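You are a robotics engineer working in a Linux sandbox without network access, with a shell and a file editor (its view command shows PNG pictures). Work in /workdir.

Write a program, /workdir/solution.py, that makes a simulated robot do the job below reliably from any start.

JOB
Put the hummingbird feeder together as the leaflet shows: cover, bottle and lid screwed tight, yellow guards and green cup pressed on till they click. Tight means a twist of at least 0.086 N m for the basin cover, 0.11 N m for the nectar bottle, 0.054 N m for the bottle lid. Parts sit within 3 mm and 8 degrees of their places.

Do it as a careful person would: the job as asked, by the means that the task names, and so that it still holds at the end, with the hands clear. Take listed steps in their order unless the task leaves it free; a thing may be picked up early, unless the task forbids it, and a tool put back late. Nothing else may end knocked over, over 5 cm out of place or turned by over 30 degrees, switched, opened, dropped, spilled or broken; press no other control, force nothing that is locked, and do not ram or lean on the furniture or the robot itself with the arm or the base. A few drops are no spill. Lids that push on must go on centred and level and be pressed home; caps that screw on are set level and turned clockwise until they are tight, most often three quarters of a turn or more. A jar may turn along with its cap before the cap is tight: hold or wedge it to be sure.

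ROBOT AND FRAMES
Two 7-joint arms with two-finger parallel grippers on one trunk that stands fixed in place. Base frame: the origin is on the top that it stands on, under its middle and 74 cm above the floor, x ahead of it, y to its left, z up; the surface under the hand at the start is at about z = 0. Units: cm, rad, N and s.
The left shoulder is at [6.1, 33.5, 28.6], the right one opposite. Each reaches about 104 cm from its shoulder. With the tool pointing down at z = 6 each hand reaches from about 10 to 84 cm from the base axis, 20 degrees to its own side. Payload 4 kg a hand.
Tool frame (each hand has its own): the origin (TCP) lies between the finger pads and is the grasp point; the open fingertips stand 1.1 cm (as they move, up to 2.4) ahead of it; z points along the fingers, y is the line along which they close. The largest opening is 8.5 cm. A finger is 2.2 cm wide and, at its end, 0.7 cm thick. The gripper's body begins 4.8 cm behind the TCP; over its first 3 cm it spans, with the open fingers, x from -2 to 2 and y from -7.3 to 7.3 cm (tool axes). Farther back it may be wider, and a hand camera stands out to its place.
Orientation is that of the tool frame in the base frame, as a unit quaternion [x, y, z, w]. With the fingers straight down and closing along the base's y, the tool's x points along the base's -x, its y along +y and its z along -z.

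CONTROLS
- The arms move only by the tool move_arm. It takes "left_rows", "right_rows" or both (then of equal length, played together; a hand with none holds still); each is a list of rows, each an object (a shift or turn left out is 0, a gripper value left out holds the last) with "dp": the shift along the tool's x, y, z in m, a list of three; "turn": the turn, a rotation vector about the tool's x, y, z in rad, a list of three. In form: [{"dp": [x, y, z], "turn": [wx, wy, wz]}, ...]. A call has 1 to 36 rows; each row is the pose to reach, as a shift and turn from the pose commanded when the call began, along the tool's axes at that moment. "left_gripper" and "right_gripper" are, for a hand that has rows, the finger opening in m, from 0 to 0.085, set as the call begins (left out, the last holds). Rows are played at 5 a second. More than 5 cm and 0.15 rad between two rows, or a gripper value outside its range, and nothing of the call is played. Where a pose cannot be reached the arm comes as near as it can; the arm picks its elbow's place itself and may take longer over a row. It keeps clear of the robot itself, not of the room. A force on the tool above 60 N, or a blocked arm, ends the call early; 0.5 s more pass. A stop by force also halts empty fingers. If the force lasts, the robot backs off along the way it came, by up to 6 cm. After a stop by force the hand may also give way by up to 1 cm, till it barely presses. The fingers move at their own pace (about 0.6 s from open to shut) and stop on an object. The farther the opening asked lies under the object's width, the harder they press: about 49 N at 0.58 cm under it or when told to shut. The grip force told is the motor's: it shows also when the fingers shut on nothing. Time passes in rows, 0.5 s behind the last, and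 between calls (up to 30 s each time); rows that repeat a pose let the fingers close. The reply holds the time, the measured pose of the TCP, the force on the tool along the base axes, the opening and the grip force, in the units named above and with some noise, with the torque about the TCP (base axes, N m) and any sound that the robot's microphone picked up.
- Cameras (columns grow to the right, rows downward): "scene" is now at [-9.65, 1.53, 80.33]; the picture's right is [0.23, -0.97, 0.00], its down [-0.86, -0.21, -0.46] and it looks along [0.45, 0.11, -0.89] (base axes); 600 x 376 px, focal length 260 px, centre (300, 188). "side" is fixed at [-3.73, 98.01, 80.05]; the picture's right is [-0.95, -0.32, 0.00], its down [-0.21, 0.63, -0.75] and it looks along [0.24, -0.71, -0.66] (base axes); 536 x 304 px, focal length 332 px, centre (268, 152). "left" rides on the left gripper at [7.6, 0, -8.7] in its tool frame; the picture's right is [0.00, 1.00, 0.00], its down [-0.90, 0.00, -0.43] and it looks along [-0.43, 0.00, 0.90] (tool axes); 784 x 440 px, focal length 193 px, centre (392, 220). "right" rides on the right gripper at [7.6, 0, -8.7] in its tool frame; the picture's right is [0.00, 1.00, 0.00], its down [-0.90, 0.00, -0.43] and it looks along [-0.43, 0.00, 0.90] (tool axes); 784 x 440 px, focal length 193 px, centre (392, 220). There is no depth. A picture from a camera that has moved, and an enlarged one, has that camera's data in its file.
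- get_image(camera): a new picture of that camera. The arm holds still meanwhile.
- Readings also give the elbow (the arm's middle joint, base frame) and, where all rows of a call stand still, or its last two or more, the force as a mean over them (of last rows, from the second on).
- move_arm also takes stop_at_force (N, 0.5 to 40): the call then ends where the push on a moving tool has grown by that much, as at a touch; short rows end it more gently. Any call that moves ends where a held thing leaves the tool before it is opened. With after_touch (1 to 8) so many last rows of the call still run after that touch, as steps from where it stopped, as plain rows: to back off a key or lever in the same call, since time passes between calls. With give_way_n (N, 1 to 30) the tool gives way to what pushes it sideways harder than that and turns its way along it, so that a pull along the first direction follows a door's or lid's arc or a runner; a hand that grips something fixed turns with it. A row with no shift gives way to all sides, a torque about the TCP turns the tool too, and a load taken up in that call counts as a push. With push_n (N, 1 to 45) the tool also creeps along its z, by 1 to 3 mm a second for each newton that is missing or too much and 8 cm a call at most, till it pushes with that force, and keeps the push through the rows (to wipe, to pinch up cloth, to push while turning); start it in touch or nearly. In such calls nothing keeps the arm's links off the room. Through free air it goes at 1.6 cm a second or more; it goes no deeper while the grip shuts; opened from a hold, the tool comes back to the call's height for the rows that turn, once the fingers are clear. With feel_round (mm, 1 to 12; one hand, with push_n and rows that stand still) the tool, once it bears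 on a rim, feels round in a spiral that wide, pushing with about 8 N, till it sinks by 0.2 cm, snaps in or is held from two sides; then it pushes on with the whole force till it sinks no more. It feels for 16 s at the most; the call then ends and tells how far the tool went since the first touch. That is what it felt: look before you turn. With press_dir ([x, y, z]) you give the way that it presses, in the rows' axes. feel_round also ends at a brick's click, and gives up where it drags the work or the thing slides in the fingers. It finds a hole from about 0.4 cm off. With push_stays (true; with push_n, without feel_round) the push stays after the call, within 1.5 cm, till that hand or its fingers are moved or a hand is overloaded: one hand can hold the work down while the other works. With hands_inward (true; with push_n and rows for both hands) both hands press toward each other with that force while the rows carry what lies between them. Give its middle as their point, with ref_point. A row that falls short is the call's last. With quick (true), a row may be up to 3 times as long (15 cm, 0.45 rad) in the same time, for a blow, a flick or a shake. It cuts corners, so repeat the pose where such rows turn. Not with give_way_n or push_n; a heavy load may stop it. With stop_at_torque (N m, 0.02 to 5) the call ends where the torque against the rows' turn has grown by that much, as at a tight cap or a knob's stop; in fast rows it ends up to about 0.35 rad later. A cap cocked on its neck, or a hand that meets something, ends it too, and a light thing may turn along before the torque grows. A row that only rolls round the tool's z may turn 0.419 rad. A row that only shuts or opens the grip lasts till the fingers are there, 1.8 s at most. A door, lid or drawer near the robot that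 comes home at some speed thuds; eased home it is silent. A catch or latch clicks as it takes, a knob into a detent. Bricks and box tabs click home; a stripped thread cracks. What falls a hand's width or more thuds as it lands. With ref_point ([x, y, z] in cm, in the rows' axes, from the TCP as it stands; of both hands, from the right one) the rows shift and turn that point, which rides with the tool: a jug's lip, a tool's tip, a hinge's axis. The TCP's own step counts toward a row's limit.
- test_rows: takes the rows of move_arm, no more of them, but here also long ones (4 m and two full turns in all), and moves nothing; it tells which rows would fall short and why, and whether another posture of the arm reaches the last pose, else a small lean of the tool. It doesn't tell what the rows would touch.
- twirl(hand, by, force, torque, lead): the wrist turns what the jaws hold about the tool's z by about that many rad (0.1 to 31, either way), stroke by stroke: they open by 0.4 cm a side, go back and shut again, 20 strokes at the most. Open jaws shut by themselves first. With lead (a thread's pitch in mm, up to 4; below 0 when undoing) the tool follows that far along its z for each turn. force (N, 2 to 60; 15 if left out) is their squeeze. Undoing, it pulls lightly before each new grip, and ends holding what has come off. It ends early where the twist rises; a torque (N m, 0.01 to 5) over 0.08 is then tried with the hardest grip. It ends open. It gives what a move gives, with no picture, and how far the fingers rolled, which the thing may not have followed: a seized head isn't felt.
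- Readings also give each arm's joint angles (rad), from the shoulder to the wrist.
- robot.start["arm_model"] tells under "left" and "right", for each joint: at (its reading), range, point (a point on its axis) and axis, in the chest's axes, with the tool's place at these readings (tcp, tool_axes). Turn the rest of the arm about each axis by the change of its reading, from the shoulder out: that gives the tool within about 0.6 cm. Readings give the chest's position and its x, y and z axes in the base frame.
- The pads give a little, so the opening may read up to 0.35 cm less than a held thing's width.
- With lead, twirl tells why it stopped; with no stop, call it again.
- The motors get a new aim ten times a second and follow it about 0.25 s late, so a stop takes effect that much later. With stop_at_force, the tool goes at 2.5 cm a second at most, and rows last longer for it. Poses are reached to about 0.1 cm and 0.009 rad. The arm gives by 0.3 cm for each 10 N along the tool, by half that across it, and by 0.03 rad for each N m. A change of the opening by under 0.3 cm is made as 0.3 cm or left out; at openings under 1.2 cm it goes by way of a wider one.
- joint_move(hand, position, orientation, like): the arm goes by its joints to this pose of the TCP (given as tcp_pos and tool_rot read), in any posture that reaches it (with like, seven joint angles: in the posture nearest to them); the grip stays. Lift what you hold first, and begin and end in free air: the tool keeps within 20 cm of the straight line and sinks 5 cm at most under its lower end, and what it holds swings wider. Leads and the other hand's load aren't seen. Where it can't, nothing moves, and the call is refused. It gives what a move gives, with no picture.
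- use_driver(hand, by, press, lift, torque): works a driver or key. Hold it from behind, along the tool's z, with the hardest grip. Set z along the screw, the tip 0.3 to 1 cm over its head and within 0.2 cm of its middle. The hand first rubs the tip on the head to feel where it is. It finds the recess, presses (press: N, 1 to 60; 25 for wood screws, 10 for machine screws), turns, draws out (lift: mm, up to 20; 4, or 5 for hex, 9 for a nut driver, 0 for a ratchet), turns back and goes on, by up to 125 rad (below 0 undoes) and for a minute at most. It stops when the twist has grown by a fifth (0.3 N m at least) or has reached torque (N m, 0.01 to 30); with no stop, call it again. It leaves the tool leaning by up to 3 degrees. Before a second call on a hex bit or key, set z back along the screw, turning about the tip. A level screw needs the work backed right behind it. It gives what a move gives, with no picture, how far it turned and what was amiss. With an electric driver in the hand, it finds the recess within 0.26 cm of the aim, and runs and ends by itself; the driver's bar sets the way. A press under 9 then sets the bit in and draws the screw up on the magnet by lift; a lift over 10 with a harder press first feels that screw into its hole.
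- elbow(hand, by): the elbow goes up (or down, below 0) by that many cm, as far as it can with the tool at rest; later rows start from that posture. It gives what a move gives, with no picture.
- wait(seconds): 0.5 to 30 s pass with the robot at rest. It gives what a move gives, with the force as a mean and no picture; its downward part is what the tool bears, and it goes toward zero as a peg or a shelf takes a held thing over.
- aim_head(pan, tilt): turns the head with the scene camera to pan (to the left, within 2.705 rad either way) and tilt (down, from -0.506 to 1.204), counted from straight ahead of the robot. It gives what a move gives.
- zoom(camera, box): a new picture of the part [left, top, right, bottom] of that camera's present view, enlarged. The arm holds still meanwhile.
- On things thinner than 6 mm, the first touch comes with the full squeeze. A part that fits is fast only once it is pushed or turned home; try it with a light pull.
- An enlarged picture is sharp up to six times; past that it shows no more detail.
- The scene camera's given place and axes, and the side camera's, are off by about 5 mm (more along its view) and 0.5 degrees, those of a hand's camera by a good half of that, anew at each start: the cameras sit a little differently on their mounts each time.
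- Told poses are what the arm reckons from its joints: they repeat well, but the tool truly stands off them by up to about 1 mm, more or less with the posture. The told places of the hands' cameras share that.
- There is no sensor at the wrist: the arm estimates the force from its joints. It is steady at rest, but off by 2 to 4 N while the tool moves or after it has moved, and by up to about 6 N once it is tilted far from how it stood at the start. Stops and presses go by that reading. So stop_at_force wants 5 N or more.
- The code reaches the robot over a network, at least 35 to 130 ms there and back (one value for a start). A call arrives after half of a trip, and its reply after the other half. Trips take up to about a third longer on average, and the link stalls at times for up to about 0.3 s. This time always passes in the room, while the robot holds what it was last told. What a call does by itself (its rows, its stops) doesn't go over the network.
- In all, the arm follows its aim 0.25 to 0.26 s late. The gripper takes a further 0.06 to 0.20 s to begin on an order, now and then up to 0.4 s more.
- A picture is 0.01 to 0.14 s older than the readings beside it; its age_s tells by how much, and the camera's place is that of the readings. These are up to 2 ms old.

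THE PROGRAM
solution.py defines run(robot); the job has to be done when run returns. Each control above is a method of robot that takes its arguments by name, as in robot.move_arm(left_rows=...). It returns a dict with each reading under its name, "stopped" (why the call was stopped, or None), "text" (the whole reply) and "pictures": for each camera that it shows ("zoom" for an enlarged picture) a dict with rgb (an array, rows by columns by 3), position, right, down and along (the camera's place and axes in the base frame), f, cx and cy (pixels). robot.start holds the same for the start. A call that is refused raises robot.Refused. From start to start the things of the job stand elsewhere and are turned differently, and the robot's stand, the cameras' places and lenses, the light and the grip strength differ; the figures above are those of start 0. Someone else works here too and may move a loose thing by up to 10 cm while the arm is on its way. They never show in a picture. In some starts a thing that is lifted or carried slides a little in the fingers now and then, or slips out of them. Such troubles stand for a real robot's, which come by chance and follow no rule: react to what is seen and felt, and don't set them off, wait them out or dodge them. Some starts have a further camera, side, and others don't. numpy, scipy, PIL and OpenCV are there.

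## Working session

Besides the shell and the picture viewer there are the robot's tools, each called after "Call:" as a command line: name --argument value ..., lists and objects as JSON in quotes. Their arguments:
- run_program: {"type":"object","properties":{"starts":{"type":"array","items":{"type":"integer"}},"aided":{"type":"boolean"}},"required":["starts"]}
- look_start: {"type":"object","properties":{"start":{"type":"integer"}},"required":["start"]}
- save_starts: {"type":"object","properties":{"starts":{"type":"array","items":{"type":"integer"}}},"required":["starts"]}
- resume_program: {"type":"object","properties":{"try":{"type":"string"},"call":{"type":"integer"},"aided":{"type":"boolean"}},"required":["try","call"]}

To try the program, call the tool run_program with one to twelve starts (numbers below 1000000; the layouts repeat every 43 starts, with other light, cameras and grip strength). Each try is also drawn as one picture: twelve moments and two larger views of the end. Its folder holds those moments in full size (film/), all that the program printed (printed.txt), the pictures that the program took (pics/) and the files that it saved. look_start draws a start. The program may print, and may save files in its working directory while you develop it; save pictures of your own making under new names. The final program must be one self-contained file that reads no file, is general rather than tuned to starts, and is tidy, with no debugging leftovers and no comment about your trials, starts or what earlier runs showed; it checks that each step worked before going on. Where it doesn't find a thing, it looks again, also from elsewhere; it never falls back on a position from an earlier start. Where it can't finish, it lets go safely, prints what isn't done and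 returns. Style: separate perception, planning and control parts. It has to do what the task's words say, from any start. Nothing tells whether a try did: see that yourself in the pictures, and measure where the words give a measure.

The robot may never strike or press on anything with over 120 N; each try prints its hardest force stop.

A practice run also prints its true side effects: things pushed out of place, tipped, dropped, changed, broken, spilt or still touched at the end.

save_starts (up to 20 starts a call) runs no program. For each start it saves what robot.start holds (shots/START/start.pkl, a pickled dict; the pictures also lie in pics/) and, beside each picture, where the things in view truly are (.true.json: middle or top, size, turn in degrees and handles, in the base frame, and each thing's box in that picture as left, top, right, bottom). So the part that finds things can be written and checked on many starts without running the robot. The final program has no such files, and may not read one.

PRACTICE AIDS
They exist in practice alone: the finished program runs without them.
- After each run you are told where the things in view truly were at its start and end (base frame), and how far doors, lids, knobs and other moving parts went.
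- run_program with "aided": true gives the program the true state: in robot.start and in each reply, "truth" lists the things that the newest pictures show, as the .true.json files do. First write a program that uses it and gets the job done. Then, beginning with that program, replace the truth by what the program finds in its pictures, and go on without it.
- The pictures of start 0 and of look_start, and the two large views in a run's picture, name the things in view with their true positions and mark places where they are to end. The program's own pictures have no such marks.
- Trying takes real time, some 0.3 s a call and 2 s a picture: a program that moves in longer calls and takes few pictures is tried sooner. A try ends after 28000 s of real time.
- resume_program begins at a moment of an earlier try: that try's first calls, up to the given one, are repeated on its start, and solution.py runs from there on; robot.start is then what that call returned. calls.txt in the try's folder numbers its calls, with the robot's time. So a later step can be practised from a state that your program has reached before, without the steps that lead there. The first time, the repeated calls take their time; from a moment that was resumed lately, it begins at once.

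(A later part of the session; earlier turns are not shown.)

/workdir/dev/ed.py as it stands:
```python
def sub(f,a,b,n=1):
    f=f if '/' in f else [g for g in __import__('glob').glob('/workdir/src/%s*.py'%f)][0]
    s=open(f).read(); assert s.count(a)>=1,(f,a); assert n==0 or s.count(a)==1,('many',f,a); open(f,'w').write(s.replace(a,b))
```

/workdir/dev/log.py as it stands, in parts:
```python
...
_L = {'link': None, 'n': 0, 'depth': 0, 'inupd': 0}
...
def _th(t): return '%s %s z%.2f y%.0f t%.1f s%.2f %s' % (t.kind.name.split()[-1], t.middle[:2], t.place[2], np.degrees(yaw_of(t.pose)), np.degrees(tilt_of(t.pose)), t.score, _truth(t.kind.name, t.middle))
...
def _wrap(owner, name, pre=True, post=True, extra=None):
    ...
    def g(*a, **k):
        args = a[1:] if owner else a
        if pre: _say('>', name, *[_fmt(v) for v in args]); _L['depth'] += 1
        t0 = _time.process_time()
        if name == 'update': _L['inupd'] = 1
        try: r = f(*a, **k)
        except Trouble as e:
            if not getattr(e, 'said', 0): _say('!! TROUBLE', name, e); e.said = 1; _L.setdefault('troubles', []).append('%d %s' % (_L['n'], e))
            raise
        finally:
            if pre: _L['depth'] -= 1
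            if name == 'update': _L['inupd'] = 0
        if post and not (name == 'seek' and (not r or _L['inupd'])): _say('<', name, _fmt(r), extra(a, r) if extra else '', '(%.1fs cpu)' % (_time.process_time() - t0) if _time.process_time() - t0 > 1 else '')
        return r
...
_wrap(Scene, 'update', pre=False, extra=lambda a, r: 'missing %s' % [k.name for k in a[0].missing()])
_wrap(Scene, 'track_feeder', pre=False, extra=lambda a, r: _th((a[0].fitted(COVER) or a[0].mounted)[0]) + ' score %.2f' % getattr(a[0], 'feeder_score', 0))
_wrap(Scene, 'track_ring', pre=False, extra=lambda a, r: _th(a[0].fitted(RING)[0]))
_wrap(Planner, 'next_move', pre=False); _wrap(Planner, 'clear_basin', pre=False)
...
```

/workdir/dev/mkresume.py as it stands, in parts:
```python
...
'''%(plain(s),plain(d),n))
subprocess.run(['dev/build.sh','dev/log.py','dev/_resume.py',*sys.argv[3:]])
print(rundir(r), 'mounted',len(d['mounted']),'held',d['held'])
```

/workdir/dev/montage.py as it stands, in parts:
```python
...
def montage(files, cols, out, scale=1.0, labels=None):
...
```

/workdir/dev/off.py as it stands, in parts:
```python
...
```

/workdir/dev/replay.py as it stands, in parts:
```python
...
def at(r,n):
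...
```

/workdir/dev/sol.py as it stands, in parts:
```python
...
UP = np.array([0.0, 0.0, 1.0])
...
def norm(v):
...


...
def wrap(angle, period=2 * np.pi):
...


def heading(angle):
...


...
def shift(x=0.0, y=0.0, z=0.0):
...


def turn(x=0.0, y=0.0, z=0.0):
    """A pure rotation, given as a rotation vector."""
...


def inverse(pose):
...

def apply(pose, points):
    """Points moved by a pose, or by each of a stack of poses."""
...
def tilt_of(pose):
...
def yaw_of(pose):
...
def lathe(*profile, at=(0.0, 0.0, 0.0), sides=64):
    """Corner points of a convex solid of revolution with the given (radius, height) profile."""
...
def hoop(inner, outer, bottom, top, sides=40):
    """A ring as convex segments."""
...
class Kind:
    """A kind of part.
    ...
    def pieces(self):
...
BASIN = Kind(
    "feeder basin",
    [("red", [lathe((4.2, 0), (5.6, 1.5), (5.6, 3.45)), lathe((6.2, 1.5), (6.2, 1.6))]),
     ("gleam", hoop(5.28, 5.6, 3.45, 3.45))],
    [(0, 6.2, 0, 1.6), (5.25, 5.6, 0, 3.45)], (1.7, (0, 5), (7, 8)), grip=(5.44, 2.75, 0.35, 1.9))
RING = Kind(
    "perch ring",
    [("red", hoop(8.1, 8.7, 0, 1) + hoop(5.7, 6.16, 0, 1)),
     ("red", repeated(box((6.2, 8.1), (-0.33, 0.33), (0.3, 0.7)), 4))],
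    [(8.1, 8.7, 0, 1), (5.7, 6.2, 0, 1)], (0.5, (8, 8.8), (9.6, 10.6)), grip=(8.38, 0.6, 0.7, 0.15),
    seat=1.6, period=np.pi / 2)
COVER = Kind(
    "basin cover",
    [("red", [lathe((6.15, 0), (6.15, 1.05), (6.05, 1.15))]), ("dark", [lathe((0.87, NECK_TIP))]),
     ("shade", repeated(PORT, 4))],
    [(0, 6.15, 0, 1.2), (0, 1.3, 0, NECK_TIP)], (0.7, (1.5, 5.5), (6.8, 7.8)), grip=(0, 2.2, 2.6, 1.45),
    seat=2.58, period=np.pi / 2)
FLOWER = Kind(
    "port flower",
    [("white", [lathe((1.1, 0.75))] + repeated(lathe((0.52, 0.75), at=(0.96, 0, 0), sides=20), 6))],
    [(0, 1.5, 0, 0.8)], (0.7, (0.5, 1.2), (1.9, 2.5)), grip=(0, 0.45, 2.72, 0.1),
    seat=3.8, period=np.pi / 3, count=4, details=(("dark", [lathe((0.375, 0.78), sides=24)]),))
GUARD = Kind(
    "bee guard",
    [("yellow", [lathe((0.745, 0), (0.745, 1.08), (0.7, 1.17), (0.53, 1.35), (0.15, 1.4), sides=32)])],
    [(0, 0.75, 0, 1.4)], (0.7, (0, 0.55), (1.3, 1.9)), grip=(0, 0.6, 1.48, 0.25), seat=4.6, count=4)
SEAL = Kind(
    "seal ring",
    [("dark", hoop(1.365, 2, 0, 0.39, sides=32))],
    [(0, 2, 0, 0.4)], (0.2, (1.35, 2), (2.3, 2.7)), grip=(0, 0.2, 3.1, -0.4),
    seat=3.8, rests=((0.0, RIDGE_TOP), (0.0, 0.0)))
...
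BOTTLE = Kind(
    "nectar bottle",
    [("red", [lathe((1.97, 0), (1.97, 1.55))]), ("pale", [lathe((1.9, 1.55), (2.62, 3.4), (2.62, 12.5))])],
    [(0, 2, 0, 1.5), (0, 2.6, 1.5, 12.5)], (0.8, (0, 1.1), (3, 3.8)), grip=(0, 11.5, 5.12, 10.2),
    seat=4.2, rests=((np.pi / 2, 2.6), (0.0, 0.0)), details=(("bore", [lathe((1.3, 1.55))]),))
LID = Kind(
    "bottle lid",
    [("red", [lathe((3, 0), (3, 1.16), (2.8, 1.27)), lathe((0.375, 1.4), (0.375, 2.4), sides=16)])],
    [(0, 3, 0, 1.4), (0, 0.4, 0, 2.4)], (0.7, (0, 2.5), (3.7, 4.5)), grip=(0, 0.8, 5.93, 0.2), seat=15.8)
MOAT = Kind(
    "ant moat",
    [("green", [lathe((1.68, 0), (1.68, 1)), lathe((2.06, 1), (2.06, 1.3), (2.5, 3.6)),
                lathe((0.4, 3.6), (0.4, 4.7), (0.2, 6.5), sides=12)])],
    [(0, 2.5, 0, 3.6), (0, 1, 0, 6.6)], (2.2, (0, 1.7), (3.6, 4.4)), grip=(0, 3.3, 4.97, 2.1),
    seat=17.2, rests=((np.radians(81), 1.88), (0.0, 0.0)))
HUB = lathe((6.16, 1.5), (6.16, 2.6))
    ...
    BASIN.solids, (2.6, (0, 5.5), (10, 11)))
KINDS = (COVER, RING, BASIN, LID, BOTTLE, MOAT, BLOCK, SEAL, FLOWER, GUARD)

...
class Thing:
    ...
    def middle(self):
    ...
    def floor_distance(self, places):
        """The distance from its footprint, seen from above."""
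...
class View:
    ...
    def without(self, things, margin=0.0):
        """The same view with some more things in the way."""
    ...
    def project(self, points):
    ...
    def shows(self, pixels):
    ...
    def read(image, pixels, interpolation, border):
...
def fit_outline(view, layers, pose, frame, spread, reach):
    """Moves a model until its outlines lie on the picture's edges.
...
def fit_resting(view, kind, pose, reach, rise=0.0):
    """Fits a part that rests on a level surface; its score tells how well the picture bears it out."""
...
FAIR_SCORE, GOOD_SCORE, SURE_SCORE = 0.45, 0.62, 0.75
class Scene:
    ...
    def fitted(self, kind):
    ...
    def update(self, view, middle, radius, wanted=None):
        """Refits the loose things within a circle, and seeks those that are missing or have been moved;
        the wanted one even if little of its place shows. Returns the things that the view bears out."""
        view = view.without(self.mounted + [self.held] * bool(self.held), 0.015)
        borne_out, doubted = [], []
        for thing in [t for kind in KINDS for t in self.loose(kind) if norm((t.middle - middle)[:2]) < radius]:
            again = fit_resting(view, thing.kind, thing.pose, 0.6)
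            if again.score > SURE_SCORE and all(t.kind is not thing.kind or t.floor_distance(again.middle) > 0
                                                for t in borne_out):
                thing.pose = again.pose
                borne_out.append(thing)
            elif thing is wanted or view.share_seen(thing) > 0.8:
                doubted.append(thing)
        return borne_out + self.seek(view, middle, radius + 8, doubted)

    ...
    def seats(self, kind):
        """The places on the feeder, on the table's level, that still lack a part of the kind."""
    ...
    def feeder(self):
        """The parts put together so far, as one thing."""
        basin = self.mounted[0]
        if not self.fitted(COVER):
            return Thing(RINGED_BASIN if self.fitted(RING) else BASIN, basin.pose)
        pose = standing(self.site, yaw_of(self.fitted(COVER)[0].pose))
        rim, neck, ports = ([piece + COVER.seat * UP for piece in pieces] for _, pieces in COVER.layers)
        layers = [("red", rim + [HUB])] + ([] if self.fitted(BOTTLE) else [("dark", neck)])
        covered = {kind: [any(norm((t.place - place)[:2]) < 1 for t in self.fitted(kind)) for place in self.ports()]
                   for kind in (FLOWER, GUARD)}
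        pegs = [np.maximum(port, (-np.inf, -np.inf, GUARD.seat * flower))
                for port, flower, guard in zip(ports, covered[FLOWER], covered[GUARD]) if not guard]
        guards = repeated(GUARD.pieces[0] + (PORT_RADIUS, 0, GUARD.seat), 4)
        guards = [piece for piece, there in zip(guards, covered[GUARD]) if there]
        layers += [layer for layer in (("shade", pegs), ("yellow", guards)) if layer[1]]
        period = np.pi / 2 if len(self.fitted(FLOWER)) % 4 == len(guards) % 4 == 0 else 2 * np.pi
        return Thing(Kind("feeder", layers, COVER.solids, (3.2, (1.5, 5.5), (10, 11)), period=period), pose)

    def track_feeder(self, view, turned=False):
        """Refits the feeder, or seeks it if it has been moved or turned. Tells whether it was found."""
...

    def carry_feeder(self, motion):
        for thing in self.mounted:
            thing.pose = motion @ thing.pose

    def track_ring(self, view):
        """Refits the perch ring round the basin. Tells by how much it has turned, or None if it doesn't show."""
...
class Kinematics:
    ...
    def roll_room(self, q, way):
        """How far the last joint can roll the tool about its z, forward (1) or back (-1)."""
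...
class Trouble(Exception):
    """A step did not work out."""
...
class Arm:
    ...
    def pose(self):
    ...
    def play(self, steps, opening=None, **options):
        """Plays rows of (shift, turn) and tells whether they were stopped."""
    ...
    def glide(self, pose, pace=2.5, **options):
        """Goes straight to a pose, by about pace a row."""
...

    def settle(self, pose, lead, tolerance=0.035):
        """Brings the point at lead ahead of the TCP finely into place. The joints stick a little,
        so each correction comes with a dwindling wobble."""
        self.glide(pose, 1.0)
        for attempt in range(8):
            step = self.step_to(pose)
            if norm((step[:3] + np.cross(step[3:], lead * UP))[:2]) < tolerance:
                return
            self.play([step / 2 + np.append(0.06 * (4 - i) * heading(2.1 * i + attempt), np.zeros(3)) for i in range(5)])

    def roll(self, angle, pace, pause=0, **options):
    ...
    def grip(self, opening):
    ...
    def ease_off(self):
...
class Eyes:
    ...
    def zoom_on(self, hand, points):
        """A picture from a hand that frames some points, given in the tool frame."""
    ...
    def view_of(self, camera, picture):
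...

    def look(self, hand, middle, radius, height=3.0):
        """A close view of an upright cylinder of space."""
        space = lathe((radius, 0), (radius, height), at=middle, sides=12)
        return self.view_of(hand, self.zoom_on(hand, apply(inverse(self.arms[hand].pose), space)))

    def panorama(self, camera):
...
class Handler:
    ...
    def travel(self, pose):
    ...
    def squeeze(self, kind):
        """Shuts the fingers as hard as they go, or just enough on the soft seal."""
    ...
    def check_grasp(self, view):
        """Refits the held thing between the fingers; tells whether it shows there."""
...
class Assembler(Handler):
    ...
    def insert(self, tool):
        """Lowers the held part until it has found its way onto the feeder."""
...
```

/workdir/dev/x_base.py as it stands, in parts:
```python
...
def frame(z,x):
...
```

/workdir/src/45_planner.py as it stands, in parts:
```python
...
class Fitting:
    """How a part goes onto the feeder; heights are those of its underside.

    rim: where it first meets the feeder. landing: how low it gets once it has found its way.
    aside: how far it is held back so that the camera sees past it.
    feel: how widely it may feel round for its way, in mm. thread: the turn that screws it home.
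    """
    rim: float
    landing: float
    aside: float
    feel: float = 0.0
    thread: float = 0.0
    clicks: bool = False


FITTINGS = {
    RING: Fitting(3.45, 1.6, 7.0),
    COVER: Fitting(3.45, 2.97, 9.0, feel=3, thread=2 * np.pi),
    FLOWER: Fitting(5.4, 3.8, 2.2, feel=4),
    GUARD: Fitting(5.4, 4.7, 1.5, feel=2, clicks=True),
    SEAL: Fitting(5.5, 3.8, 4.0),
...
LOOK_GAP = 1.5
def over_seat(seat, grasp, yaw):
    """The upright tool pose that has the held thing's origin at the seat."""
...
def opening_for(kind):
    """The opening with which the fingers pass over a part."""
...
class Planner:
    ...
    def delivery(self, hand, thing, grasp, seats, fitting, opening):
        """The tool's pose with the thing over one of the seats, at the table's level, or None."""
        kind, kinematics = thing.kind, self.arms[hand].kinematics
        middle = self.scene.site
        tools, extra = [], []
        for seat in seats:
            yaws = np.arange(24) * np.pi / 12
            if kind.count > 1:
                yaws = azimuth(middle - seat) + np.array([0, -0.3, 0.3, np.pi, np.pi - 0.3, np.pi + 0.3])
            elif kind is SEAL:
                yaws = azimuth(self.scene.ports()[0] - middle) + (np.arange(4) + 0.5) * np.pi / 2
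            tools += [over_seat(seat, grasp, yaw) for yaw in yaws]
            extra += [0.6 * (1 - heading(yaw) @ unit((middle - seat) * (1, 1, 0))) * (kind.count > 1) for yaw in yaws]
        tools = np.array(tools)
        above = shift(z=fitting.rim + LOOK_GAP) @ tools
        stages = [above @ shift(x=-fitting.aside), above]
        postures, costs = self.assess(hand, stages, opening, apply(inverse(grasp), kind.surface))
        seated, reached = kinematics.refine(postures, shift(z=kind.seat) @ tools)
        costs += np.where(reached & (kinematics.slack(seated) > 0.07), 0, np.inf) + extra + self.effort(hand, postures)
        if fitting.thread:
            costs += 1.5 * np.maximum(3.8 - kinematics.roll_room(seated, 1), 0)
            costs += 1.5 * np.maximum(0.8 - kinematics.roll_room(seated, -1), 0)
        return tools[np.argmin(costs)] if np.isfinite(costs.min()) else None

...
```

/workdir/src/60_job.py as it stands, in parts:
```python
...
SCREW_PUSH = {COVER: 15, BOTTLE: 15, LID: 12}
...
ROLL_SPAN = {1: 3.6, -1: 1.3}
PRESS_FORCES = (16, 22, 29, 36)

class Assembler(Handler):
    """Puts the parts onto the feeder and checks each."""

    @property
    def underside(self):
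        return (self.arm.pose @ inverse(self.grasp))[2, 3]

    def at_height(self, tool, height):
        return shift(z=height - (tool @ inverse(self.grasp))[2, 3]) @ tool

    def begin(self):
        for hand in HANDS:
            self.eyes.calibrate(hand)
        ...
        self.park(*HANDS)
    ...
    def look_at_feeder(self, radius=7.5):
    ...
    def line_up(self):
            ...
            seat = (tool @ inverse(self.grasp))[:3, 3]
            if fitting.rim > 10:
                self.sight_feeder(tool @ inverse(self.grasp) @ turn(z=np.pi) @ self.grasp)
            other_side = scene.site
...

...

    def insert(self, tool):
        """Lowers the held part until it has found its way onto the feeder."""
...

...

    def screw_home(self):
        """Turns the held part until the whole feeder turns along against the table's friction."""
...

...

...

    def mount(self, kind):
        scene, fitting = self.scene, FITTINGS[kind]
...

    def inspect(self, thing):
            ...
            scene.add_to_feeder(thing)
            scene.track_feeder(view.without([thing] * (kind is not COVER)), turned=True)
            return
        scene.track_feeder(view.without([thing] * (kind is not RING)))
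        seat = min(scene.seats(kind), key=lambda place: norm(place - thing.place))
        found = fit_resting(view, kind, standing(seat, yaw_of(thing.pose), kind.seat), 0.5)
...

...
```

View /workdir/view/m.png

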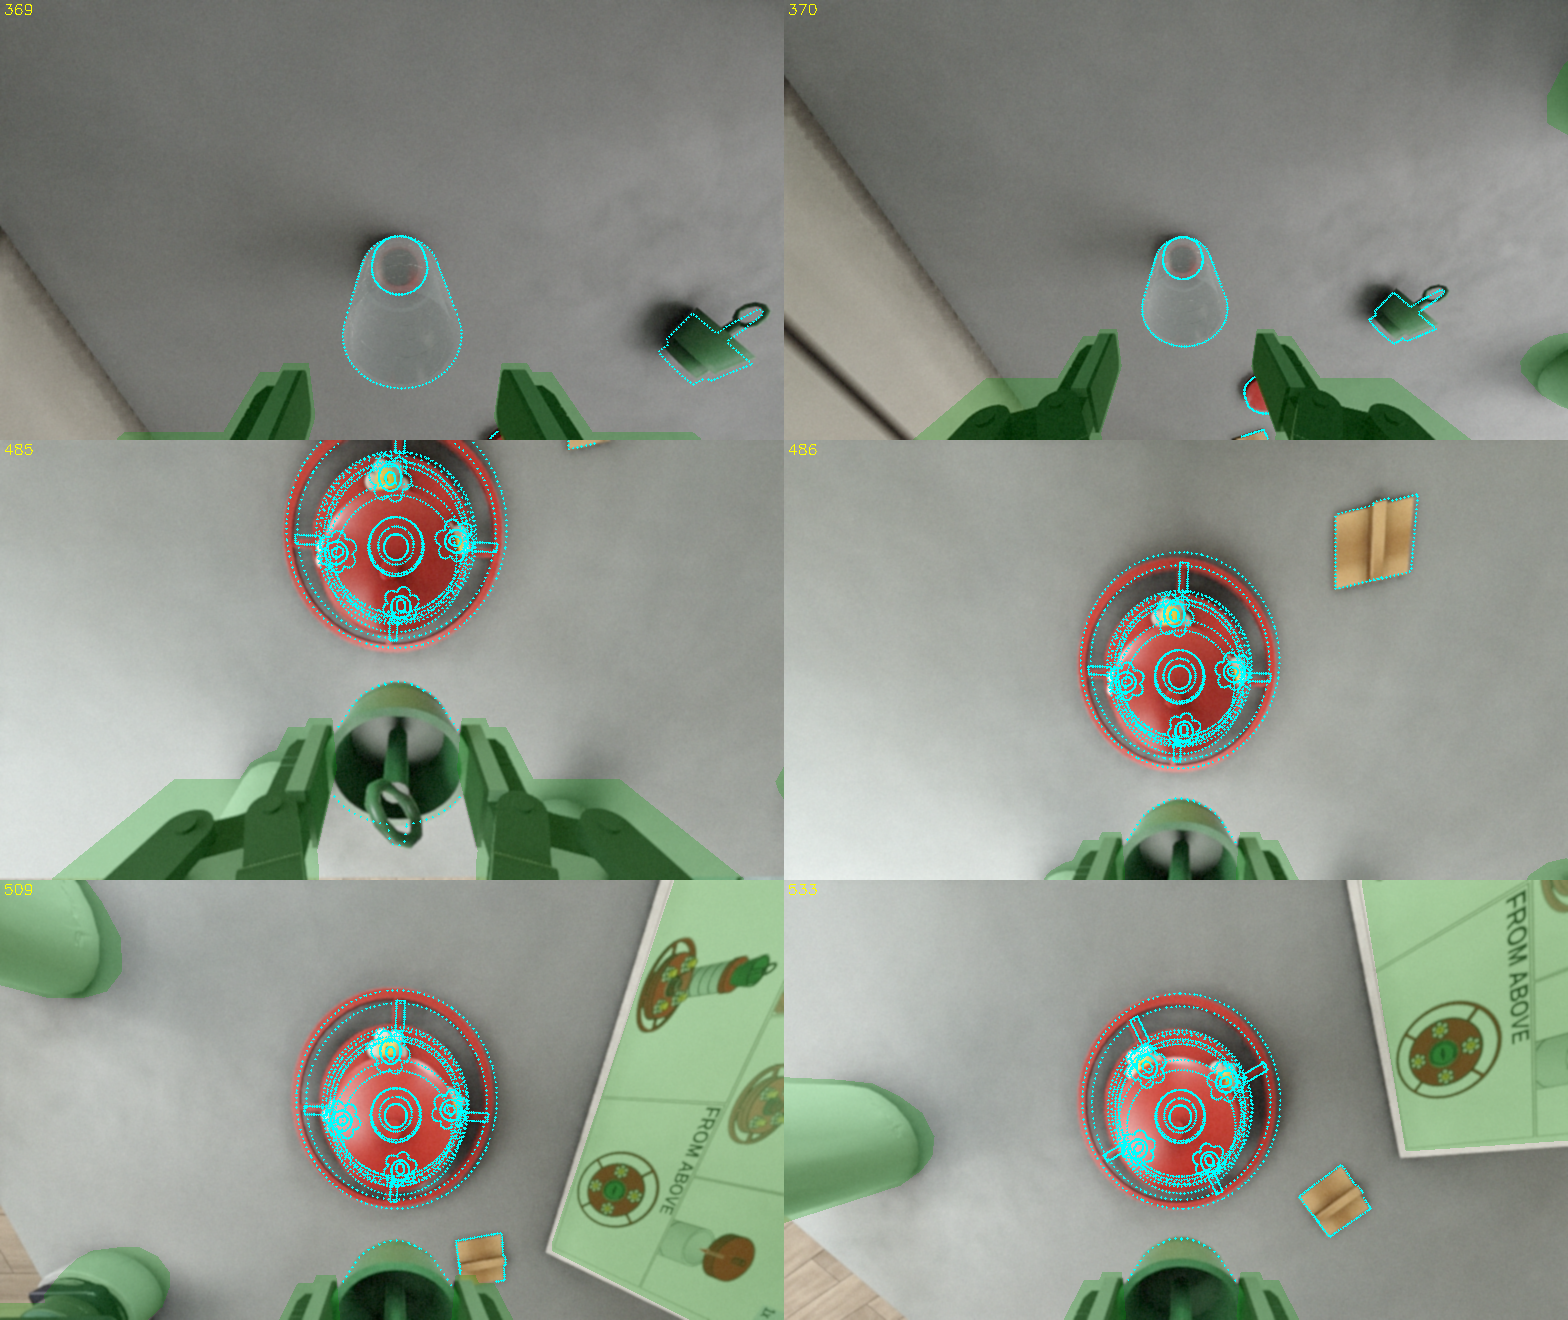

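```bash
cd /workdir && cat > /tmp/a.py <<'E'
import sys; sys.path.insert(0,'dev')
from replay import *
ims=[]
for n in (366,369,370,378):
    v,sc,d=at(49,n); b=[t for t in sc.things if t.kind is BOTTLE][0]
    f=fit_outline(v,BOTTLE.layers+list(BOTTLE.details),b.pose,shift(*b.middle),(5,5,0,0,0,0),0.6)
    print(n,f.pose[:2,3],f.tones,f.sizes,f.seen.round(2),f.support.round(2),fit_resting(v,BOTTLE,b.pose,0.6).score)
    c=v.project(b.middle[None])[0].astype(int); im=np.uint8(v.rgb[max(c[1]-150,0):c[1]+150,max(c[0]-150,0):c[0]+150,::-1]); ims.append(cv2.resize(im,(500,500)))
for n in (437,441,399,452):
    v,sc,d=at(49,n); ims.append(cv2.resize(np.uint8(v.rgb[:,:,::-1]),(500,int(500*v.rgb.shape[0]/v.rgb.shape[1]))))
montage(ims,4,'view/m.png',1.0)
E
python3 /tmp/a.py
```

```text
366 [ 46.06469573 -28.03351907] ['red', 'pale', 'bore'] [ 47 118 118] [1. 1. 1.] [0.87 1.   1.  ] 0.958904109589041
369 [ 46.07415014 -28.07014704] ['red', 'pale', 'bore'] [ 21 118 113] [1. 1. 1.] [0.   0.86 0.98] 0.748587570621469
370 [ 46.09445658 -28.03663381] ['red', 'pale', 'bore'] [ 24 118  81] [1. 1. 1.] [0.   0.89 0.89] 0.7293692692414558
378 [ 46.11743916 -27.99121115] ['red', 'pale', 'bore'] [ 20 118 110] [1. 1. 1.] [0.   0.92 1.  ] 0.7634122426110099
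```

View /workdir/view/m.png

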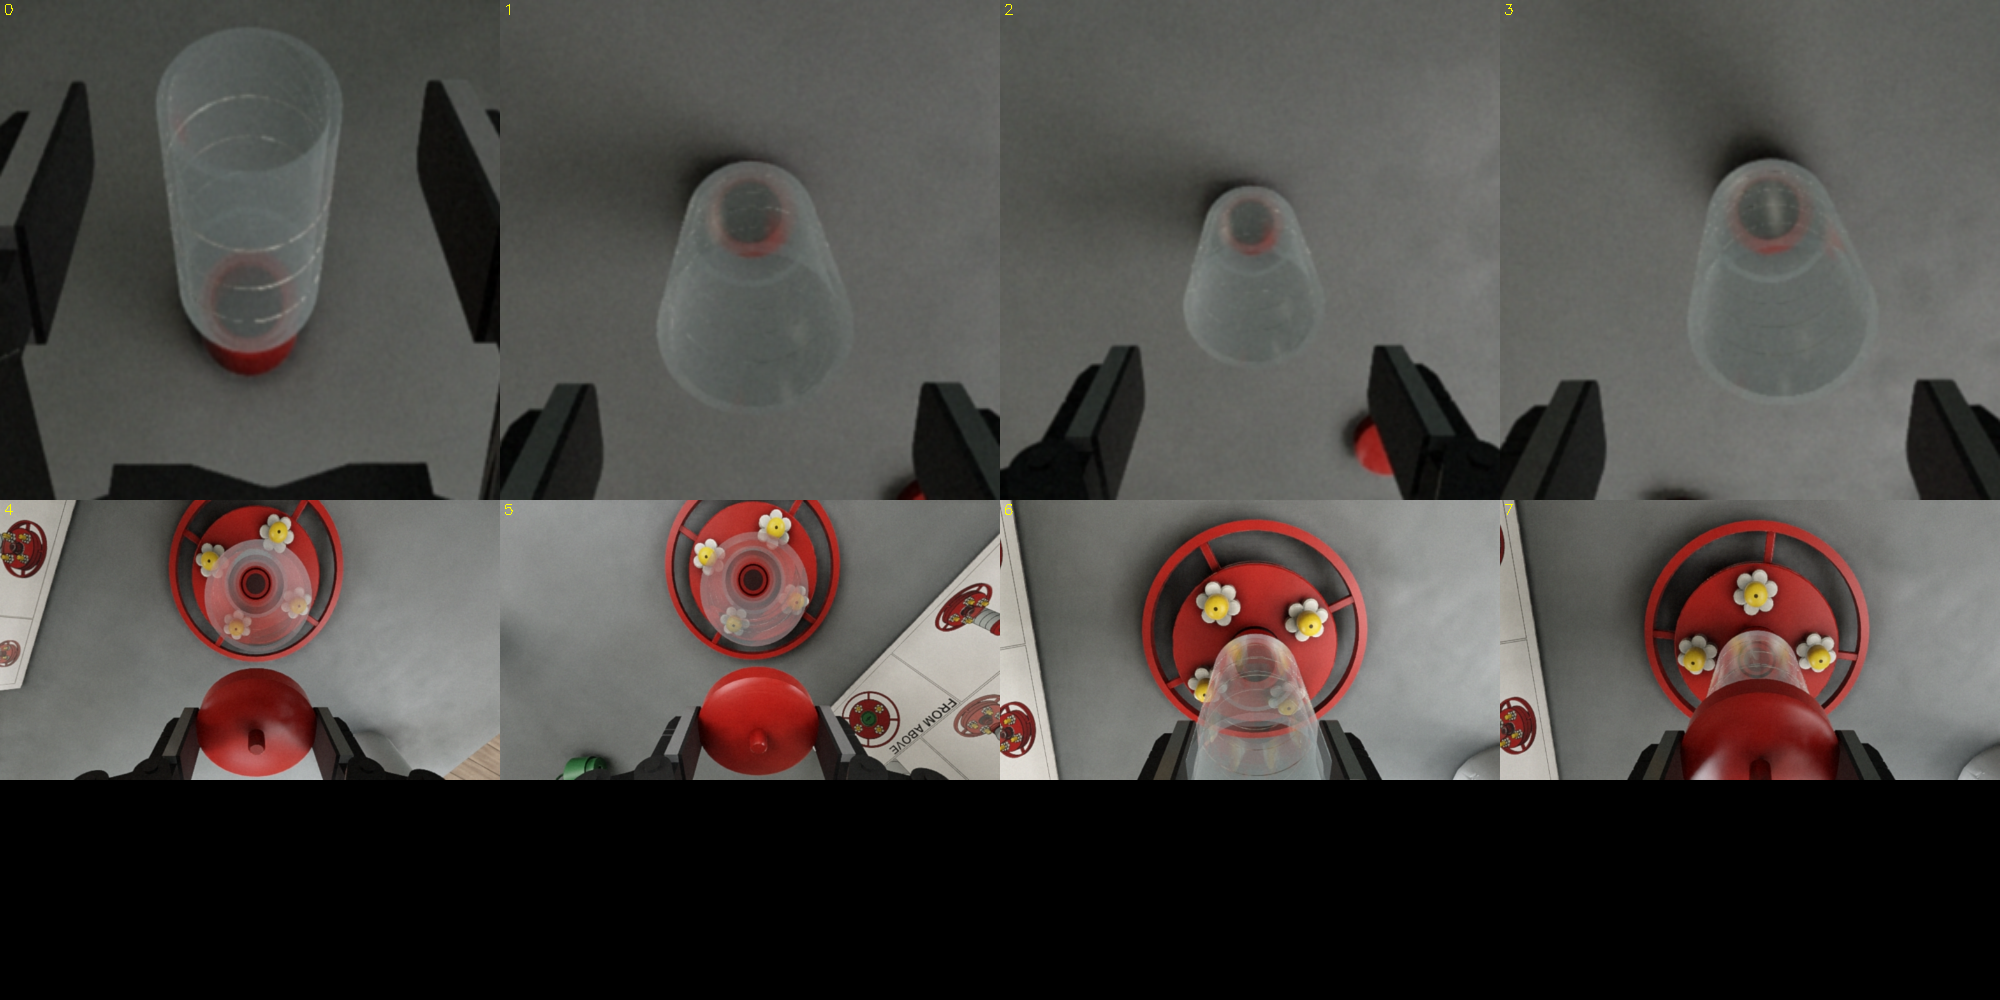

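```bash
cd /workdir && cat > /tmp/e.py <<'E'
import sys; sys.path.insert(0,'dev')
from ed import sub
sub('20','''KINDS = (COVER,''','''CLOSED_BASIN = Kind(
    "basin with cover",
    [("red", hoop(8.1, 8.7, RING.seat, RING.seat + 1) + [HUB, COVER.pieces[0] + COVER.seat * UP])],
    BASIN.solids, (3.2, (1.5, 5.5), (10, 11)))
BOTTLE_MOUTH = Kind("bottle's mouth", [("pale", [lathe((2.62, 12.5))])], BOTTLE.solids, ())
KINDS = (COVER,''')
sub('35','''            if again.score > SURE_SCORE and all(t.kind is not thing.kind or t.floor_distance(again.middle) > 0
                                                for t in borne_out):
''','''            alone = all(t.kind is not thing.kind or t.floor_distance(again.middle) > 0 for t in borne_out)
            if alone and again.score > (GOOD_SCORE if thing is wanted else SURE_SCORE):
''')
sub('35','''        """The parts put together so far, as one thing."""
        basin = self.mounted[0]
        if not self.fitted(COVER):
''','''        """The foot of the feeder as far as it is put together, as one thing."""
        basin = self.mounted[0]
        if self.fitted(BOTTLE):
            return Thing(CLOSED_BASIN, basin.pose)
        if not self.fitted(COVER):
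''')
sub('35','''        layers = [("red", rim + [HUB])] + ([] if self.fitted(BOTTLE) else [("dark", neck)])
''','''        layers = [("red", rim + [HUB]), ("dark", neck)]
''')
sub('35','''COVER.solids, (3.2, (1.5, 5.5), (10, 11)), period=period), pose)''','''COVER.solids, CLOSED_BASIN.blob, period=period), pose)''')
sub('35','''    def carry_feeder(self, motion):''','''    def track_top(self, view):
        """Refits the feeder by its topmost part, the bottle or the lid. Tells whether that shows."""
        top = self.mounted[-1]
        found = fit_resting(view, BOTTLE_MOUTH if top.kind is BOTTLE else top.kind, top.pose, 0.6)
        if found.score > FAIR_SCORE:
            self.carry_feeder(shift(*found.place - top.place))
        return found.score > FAIR_SCORE

    def carry_feeder(self, motion):''')
sub('45','''    aside: how far it is held back so that the camera sees past it.
''','''    aside: how far it is held back and to one side, so that the camera sees past it.
''')
sub('45','''    aside: float
''','''    aside: tuple
''')
sub('45','''    clicks: bool = False

''','''    clicks: bool = False

    def lookout(self, tools):
        """The poses from which to look at the seat, for tool poses over it at the table's level."""
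        return shift(z=self.rim + LOOK_GAP) @ tools @ shift(-self.aside[0], self.aside[1])

''')
import re
s=open('src/45_planner.py').read()
for k,a in dict(RING='(7, 0)',COVER='(9, 0)',FLOWER='(2.2, 0)',GUARD='(1.5, 0)',SEAL='(4, 0)',BOTTLE='(12, 0)',LID='(6, 0)',MOAT='(4, 8)').items():
    s=re.sub(r'(%s: Fitting\([\d.]+, [\d.]+, )[\d.]+'%k,r'\g<1>'+a,s)
open('src/45_planner.py','w').write(s)
sub('45','''        above = shift(z=fitting.rim + LOOK_GAP) @ tools
        stages = [above @ shift(x=-fitting.aside), above]
''','''        stages = [fitting.lookout(tools), shift(z=fitting.rim + LOOK_GAP) @ tools]
''')
sub('50','''[:2]) < tolerance:
                return
            self.play([step / 2 + np.append(0.06 * (4 - i) * heading(2.1 * i + attempt), np.zeros(3)) for i in range(5)])
''','''[:2]) < 0.035 + 0.003 * attempt * np.sqrt(lead):
                return
            wobble = [0.06 * (4 - i) * heading(2.1 * i + attempt) for i in range(5)]
            self.play(step / 2 + np.pad(wobble, ((0, 0), (0, 3))))
''')
sub('50','def settle(self, pose, lead, tolerance=0.035):','def settle(self, pose, lead):')
sub('50','for attempt in range(8):','for attempt in range(10):')
s=open('src/60_job.py').read()
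a=s.index('            if fitting.rim > 10:\n                self.sight'); b=s.index('    def insert(')
s=s[:a]+'''            self.travel(fitting.lookout(tool))
            self.sight_feeder()
            now = min(scene.seats(thing.kind), key=lambda place: norm(place - seat))
            if norm(now - seat) < 2:
                return over_seat(now, self.grasp, yaw_of(tool))
        raise Trouble("the feeder doesn't stay in place")

    def sight_feeder(self):
        """Measures the feeder and the held part beside it."""
        scene, thing, hand = self.scene, self.scene.held, self.arm.hand
        tower = scene.fitted(BOTTLE) + scene.fitted(LID)
        space = [lathe((9 if tower else 7, 1.5), (6, 6.5), at=scene.site)]
        view = self.eyes.frame(hand, np.vstack(space + [apply(t.pose, t.kind.surface) for t in tower + [thing]]))
        if not scene.track_feeder(view.without(tower + [thing], 0.01)):
            view = self.eyes.look(hand, scene.site, 22)
            if not scene.track_feeder(view.without([thing], 0.01)):
                raise Trouble("the feeder is not where it was")
        if tower and not scene.track_top(view.without([thing], 0.01)):
            raise Trouble(f"the top of the {tower[-1].kind.name} doesn't show")
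        red = [t for t in scene.mounted if t.kind.layers[0][0] == thing.kind.layers[0][0] == "red"]
        if not self.check_grasp(view.without(red, 0.004)):
            raise Trouble(f"the {thing.kind.name} doesn't show between the fingers")
        if tilt_of(self.grasp @ turn(x=np.pi)) > 0.06:
            raise Trouble(f"the {thing.kind.name} has tipped in the fingers")

'''+s[b:]
a=s.index('    def screw_home('); b=s.index('    def mount(')
s=s[:a]+'''    def roll_room(self, way):
        return min(self.arm.kinematics.roll_room(self.arm.joints, way), ROLL_SPAN[way] - way * self.rolled)

    def stroke(self, angle):
        """Screws the held part on by an angle, with a push that keeps the feeder on the table."""
        arm, thing = self.arm, self.scene.held
        before = yaw_of(arm.pose)
        stopped = arm.roll(angle, 0.2, pause=2, push_n=SCREW_PUSH[thing.kind], stop_at_torque=0.8)
        arm.ease_off()
        done = angle - max(wrap(yaw_of(arm.pose) - before + angle), 0) * stopped
        self.rolled += done
        thing.pose = arm.pose @ inverse(self.grasp)
        return done

    def reach_back(self, angle):
        """Takes the part anew, turned back far enough for a stroke of up to that angle."""
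        arm, thing = self.arm, self.scene.held
        arm.grip(opening_for(thing.kind))
        arm.glide(over_seat(thing.place, self.grasp @ shift(*inverse(self.grasp)[:2, 3]), yaw_of(arm.pose)))
        back = min(self.roll_room(-1), angle + 0.3 - self.roll_room(1))
        arm.roll(-back, 0.35)
        self.rolled -= back
        self.squeeze(thing.kind)
        self.grasp = inverse(thing.pose) @ arm.pose

    def ring_turn(self):
        return self.scene.track_ring(self.look_at_feeder(9.5).without([self.scene.held], 0.004))

    def screw_home(self):
        """Turns the held part until the whole feeder turns along against the table's friction."""
        kind = self.scene.held.kind
        left, self.rolled = FITTINGS[kind].thread, 0.0
        for _ in range(20):
            if self.roll_room(1) < np.clip(left, TEST_STROKE, 2):
                self.reach_back(max(left, 0) + 3 * TEST_STROKE)
            if left > 0.1:
                left -= self.stroke(min(left, self.roll_room(1)))
                continue
            before = self.ring_turn()
            self.stroke(TEST_STROKE)
            after = self.ring_turn()
            if None not in (before, after) and after < -TEST_STROKE / 2:
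                if self.underside > kind.seat + 0.25:
                    raise Trouble(f"the {kind.name} has jammed in its thread")
                return
        raise Trouble(f"the {kind.name} doesn't get tight")

'''+s[b:]
s=s.replace('''PRESS_FORCES =''','''TEST_STROKE = 0.65
PRESS_FORCES =''')
s=s.replace('''            scene.track_feeder(view.without([thing] * (kind is not COVER)), turned=True)
''','''            scene.track_feeder(view.without(scene.fitted(BOTTLE) + scene.fitted(LID), 0.01), turned=True)
''')
s=s.replace('''        scene.track_feeder(view.without([thing] * (kind is not RING)))
''','''        scene.track_feeder(view.without([thing] * (kind is not RING) + scene.fitted(BOTTLE) + scene.fitted(LID)))
''')
s=s.replace('''    """Puts the parts onto the feeder and checks each."""
''','''    """Puts the parts onto the feeder and checks each."""

    def __init__(self, link):
        super().__init__(link)
        self.rolled = 0.0
''')
open('src/60_job.py','w').write(s)
sub('50','''        space = lathe((radius, 0), (radius, height), at=middle, sides=12)
        return self.view_of(hand, self.zoom_on(hand, apply(inverse(self.arms[hand].pose), space)))
''','''        return self.frame(hand, lathe((radius, 0), (radius, height), at=middle, sides=12))
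''')
sub('50','''    def look(self, hand''','''    def frame(self, hand, points):
        """A close view of some points."""
        return self.view_of(hand, self.zoom_on(hand, apply(inverse(self.arms[hand].pose), points)))

    def look(self, hand''')
sub('dev/log.py',"_wrap(Scene, 'track_ring'","_wrap(Scene, 'track_top', pre=False, extra=lambda a, r: _th(a[0].mounted[-1]))\n_wrap(None, 'fit_resting', pre=False, post=False)\n_wrap(Scene, 'track_ring'")
sub('dev/log.py',"""        if name == 'update': _L['inupd'] = 1
""","""        if name == 'update': _L['inupd'] = 1
        if name.startswith('track'): _L['best'] = 0
""")
sub('dev/log.py',"""        if post and not""","""        if name == 'fit_resting': _L['best'] = max(_L.get('best', 0), r.score)
        if post and not""")
sub('dev/log.py',""" + ' score %.2f' % getattr(a[0], 'feeder_score', 0))""",""" + ' best %.2f' % _L['best'])""")
sub('dev/log.py',"_th(a[0].mounted[-1]))","_th(a[0].mounted[-1]) + ' best %.2f' % _L['best'])")
sub('dev/log.py',"_th(a[0].fitted(RING)[0]))","_th(a[0].fitted(RING)[0]) + ' best %.2f' % _L['best'])")
E
python3 /tmp/e.py && dev/build.sh && cat dev/t_plan.py dev/t_detect.py dev/layouts.py; grep -n "LOOK_GAP =" src/45_planner.py
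```

```text
import sys; sys.path.insert(0,'dev')
from off import *
from types import SimpleNamespace as NS
NAMES={k.name:k for k in KINDS}
def true_thing(t,rng=None):
    k=NAMES[t['name']]; c=np.array(t['centre']); yaw=np.radians(t['yaw'])
    if t['tilt']>45 and k in(BOTTLE,MOAT):
        a=yaw+np.pi if k is MOAT else rng.uniform(0,6.28); tilt,h=k.rests[0]
        return Thing(k,standing(c,a,h)@shift(x=-k.height/2*np.sin(tilt))@turn(y=tilt))
    return Thing(k,standing(c,yaw+(np.pi/4 if k is RING else 0),t['foot_top_z'][0]))
def world(s,seed=0):
    st=start(s); rng=np.random.default_rng(seed+s)
    arms={h:NS(kinematics=Kinematics(st['arm_model'][h],shift(*st['chest position'])),joints=None) for h in HANDS}
    sc=Scene([arms[h].kinematics.shoulder for h in HANDS]); pl=Planner(sc,arms)
    for h in HANDS: arms[h].joints=pl.park_posture(h)
    T=truth(s); sc.things=[true_thing(t,rng) for t in T if t['name'] in NAMES]
    L=[t for t in T if t['name']=='leaflet']
    sc.leaflet=standing(L[0]['centre'],np.radians(L[0]['yaw']+90))@shift(x=-9.65) if L else find_leaflet(View(st['pictures']['scene']),95)
    sc.outline_area(); return sc,pl,arms
if __name__=='__main__':
  for s in map(int,sys.argv[1:]) if sys.argv[1:] else range(43):
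    sc,pl,arms=world(s); basin=sc.loose(BASIN)[0]; t0=time.time()
    sites=pl.sites(basin)
    if not len(sites): print(s,'NO SITE'); continue
    site=sites[0]; pl.settle_on_site(site); out='%d site %s %s %s room %.1f|'%(s,site[:2].round(),'moved' if norm(site-basin.place)>.1 else '',''.join(h[0] for h in pl.site_hands),pl.floor_room(site[None],[basin]+sc.loose(RING))[0][0])
    basin.pose=standing(site); sc.mounted=[basin]
    for k in (RING,COVER,FLOWER,GUARD,SEAL,BOTTLE,LID,MOAT):
        for t in sc.loose(k):
            txt=''
            for i in range(4):
                m=pl.next_move(t)
                if m is None: txt+='FAIL%s'%t.middle[:2].round(); break
                if m.goal is None:
                    if m.cost>3.5: txt+='c%.0f'%m.cost
                    break
                txt+='%s%d>%d(%.0f)'%(m.hand[0],np.degrees(lean_of(t.pose@m.grasp))+.5,np.degrees(lean_of(m.goal@m.grasp))+.5,m.cost); t.pose=m.goal
            if txt: out+=' '+k.name.split()[-1]+':'+txt
            t.pose=standing(site,0,k.seat); sc.mounted.append(t)
    print(out,'%.0fs'%(time.time()-t0),flush=True)
import sys,time,json,glob,pickle; sys.path.insert(0,'dev')
from sol import *; from pic import load; from layouts import truth
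def draw(view,things,scale=1):
    im=np.uint8(view.rgb[:,:,::-1]).copy(); im[view.clear==0]//=2
    im=cv2.resize(im,None,fx=scale,fy=scale,interpolation=cv2.INTER_CUBIC)
    for t in things:
        for tone,pieces in t.kind.layers:
            P,N,s=view.outline(pieces,t.pose)
            for p in view.project(P): cv2.circle(im,tuple(np.int32(((p+.5)*scale-.5)*8)),6,(255,255,0),-1,shift=3)
        cv2.putText(im,'%s %.2f'%(t.kind.name.split()[-1],t.score),tuple(np.int32(view.project(t.middle)*scale)+[8,-8]),0,0.45,(255,0,255),1)
    return im
if __name__=='__main__':
    from montage import montage
    ims=[]
    for f in sys.argv[1:]:
        v=View(load(f)); out=[]; t0=time.time()
        for k in KINDS:
            out+=[t for t in detect(v,k,np.array([40,10,0]),75,lambda p:np.ones(len(p),bool)) if t.score>0.45]
        print(f,time.time()-t0); ims.append(draw(v,out,1.2))
    montage(ims,2,'view/m.png')
import json,glob,pickle,numpy as np,cv2,sys
sys.path.insert(0,'dev')
from montage import montage
def truth(s):
    things=[]
    for f in glob.glob(f'shots/{s}/pics/*.true.json'):
        for t in json.load(open(f))['things']:
            if not any(u['name']==t['name'] and np.allclose(u['centre'],t['centre'],atol=0.2) for u in things): things.append(t)
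    return things
if __name__=='__main__':
    ims=[]
    col={'feeder basin':(0,0,255),'perch ring':(0,0,160),'basin cover':(80,80,255),'port flower':(255,255,255),'bee guard':(0,255,255),'seal ring':(0,0,0),'nectar bottle':(255,200,100),'bottle lid':(200,0,255),'ant moat':(0,200,0),'drying block':(50,120,180),'leaflet':(220,220,220)}
    S=2.2
    for s in range(43):
        im=np.full((260,330,3),90,np.uint8)
        P=lambda x,y:(int(165-y*S),int(235-x*S))
        for t in truth(s):
            c=t['centre']; 
            if t['name']=='leaflet':
                a=np.radians(t['yaw']); u=np.array([np.cos(a),np.sin(a)]); v=np.array([-u[1],u[0]])
                pts=[np.array(c[:2])+i*u*t['size'][0]/2+j*v*t['size'][1]/2 for i,j in((1,1),(1,-1),(-1,-1),(-1,1))]
                cv2.polylines(im,[np.array([P(*p) for p in pts])],True,col['leaflet'],1)
            else:
                r=t['size'][0]/2 if t['name']!='nectar bottle' else 6
                cv2.circle(im,P(*c[:2]),max(2,int(r*S)),col.get(t['name'],(255,0,255)),-1 if t['name'] not in('perch ring','nectar bottle') else 2)
        for y in (33,0,-33): cv2.circle(im,P(6 if y else 0,y),int(5*S),(160,160,160),1)
        ims.append(im)
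        print(s,len(truth(s)),[ (t['name'],t['centre'],t['tilt']) for t in truth(s) if t['name'] in('feeder basin','basin cover','perch ring')], sorted(set(t['name'] for t in truth(s))-set(col)))
    montage(ims,6,'view/m.png',1.0,labels=list(range(43)))
55:LOOK_GAP = 1.5
```

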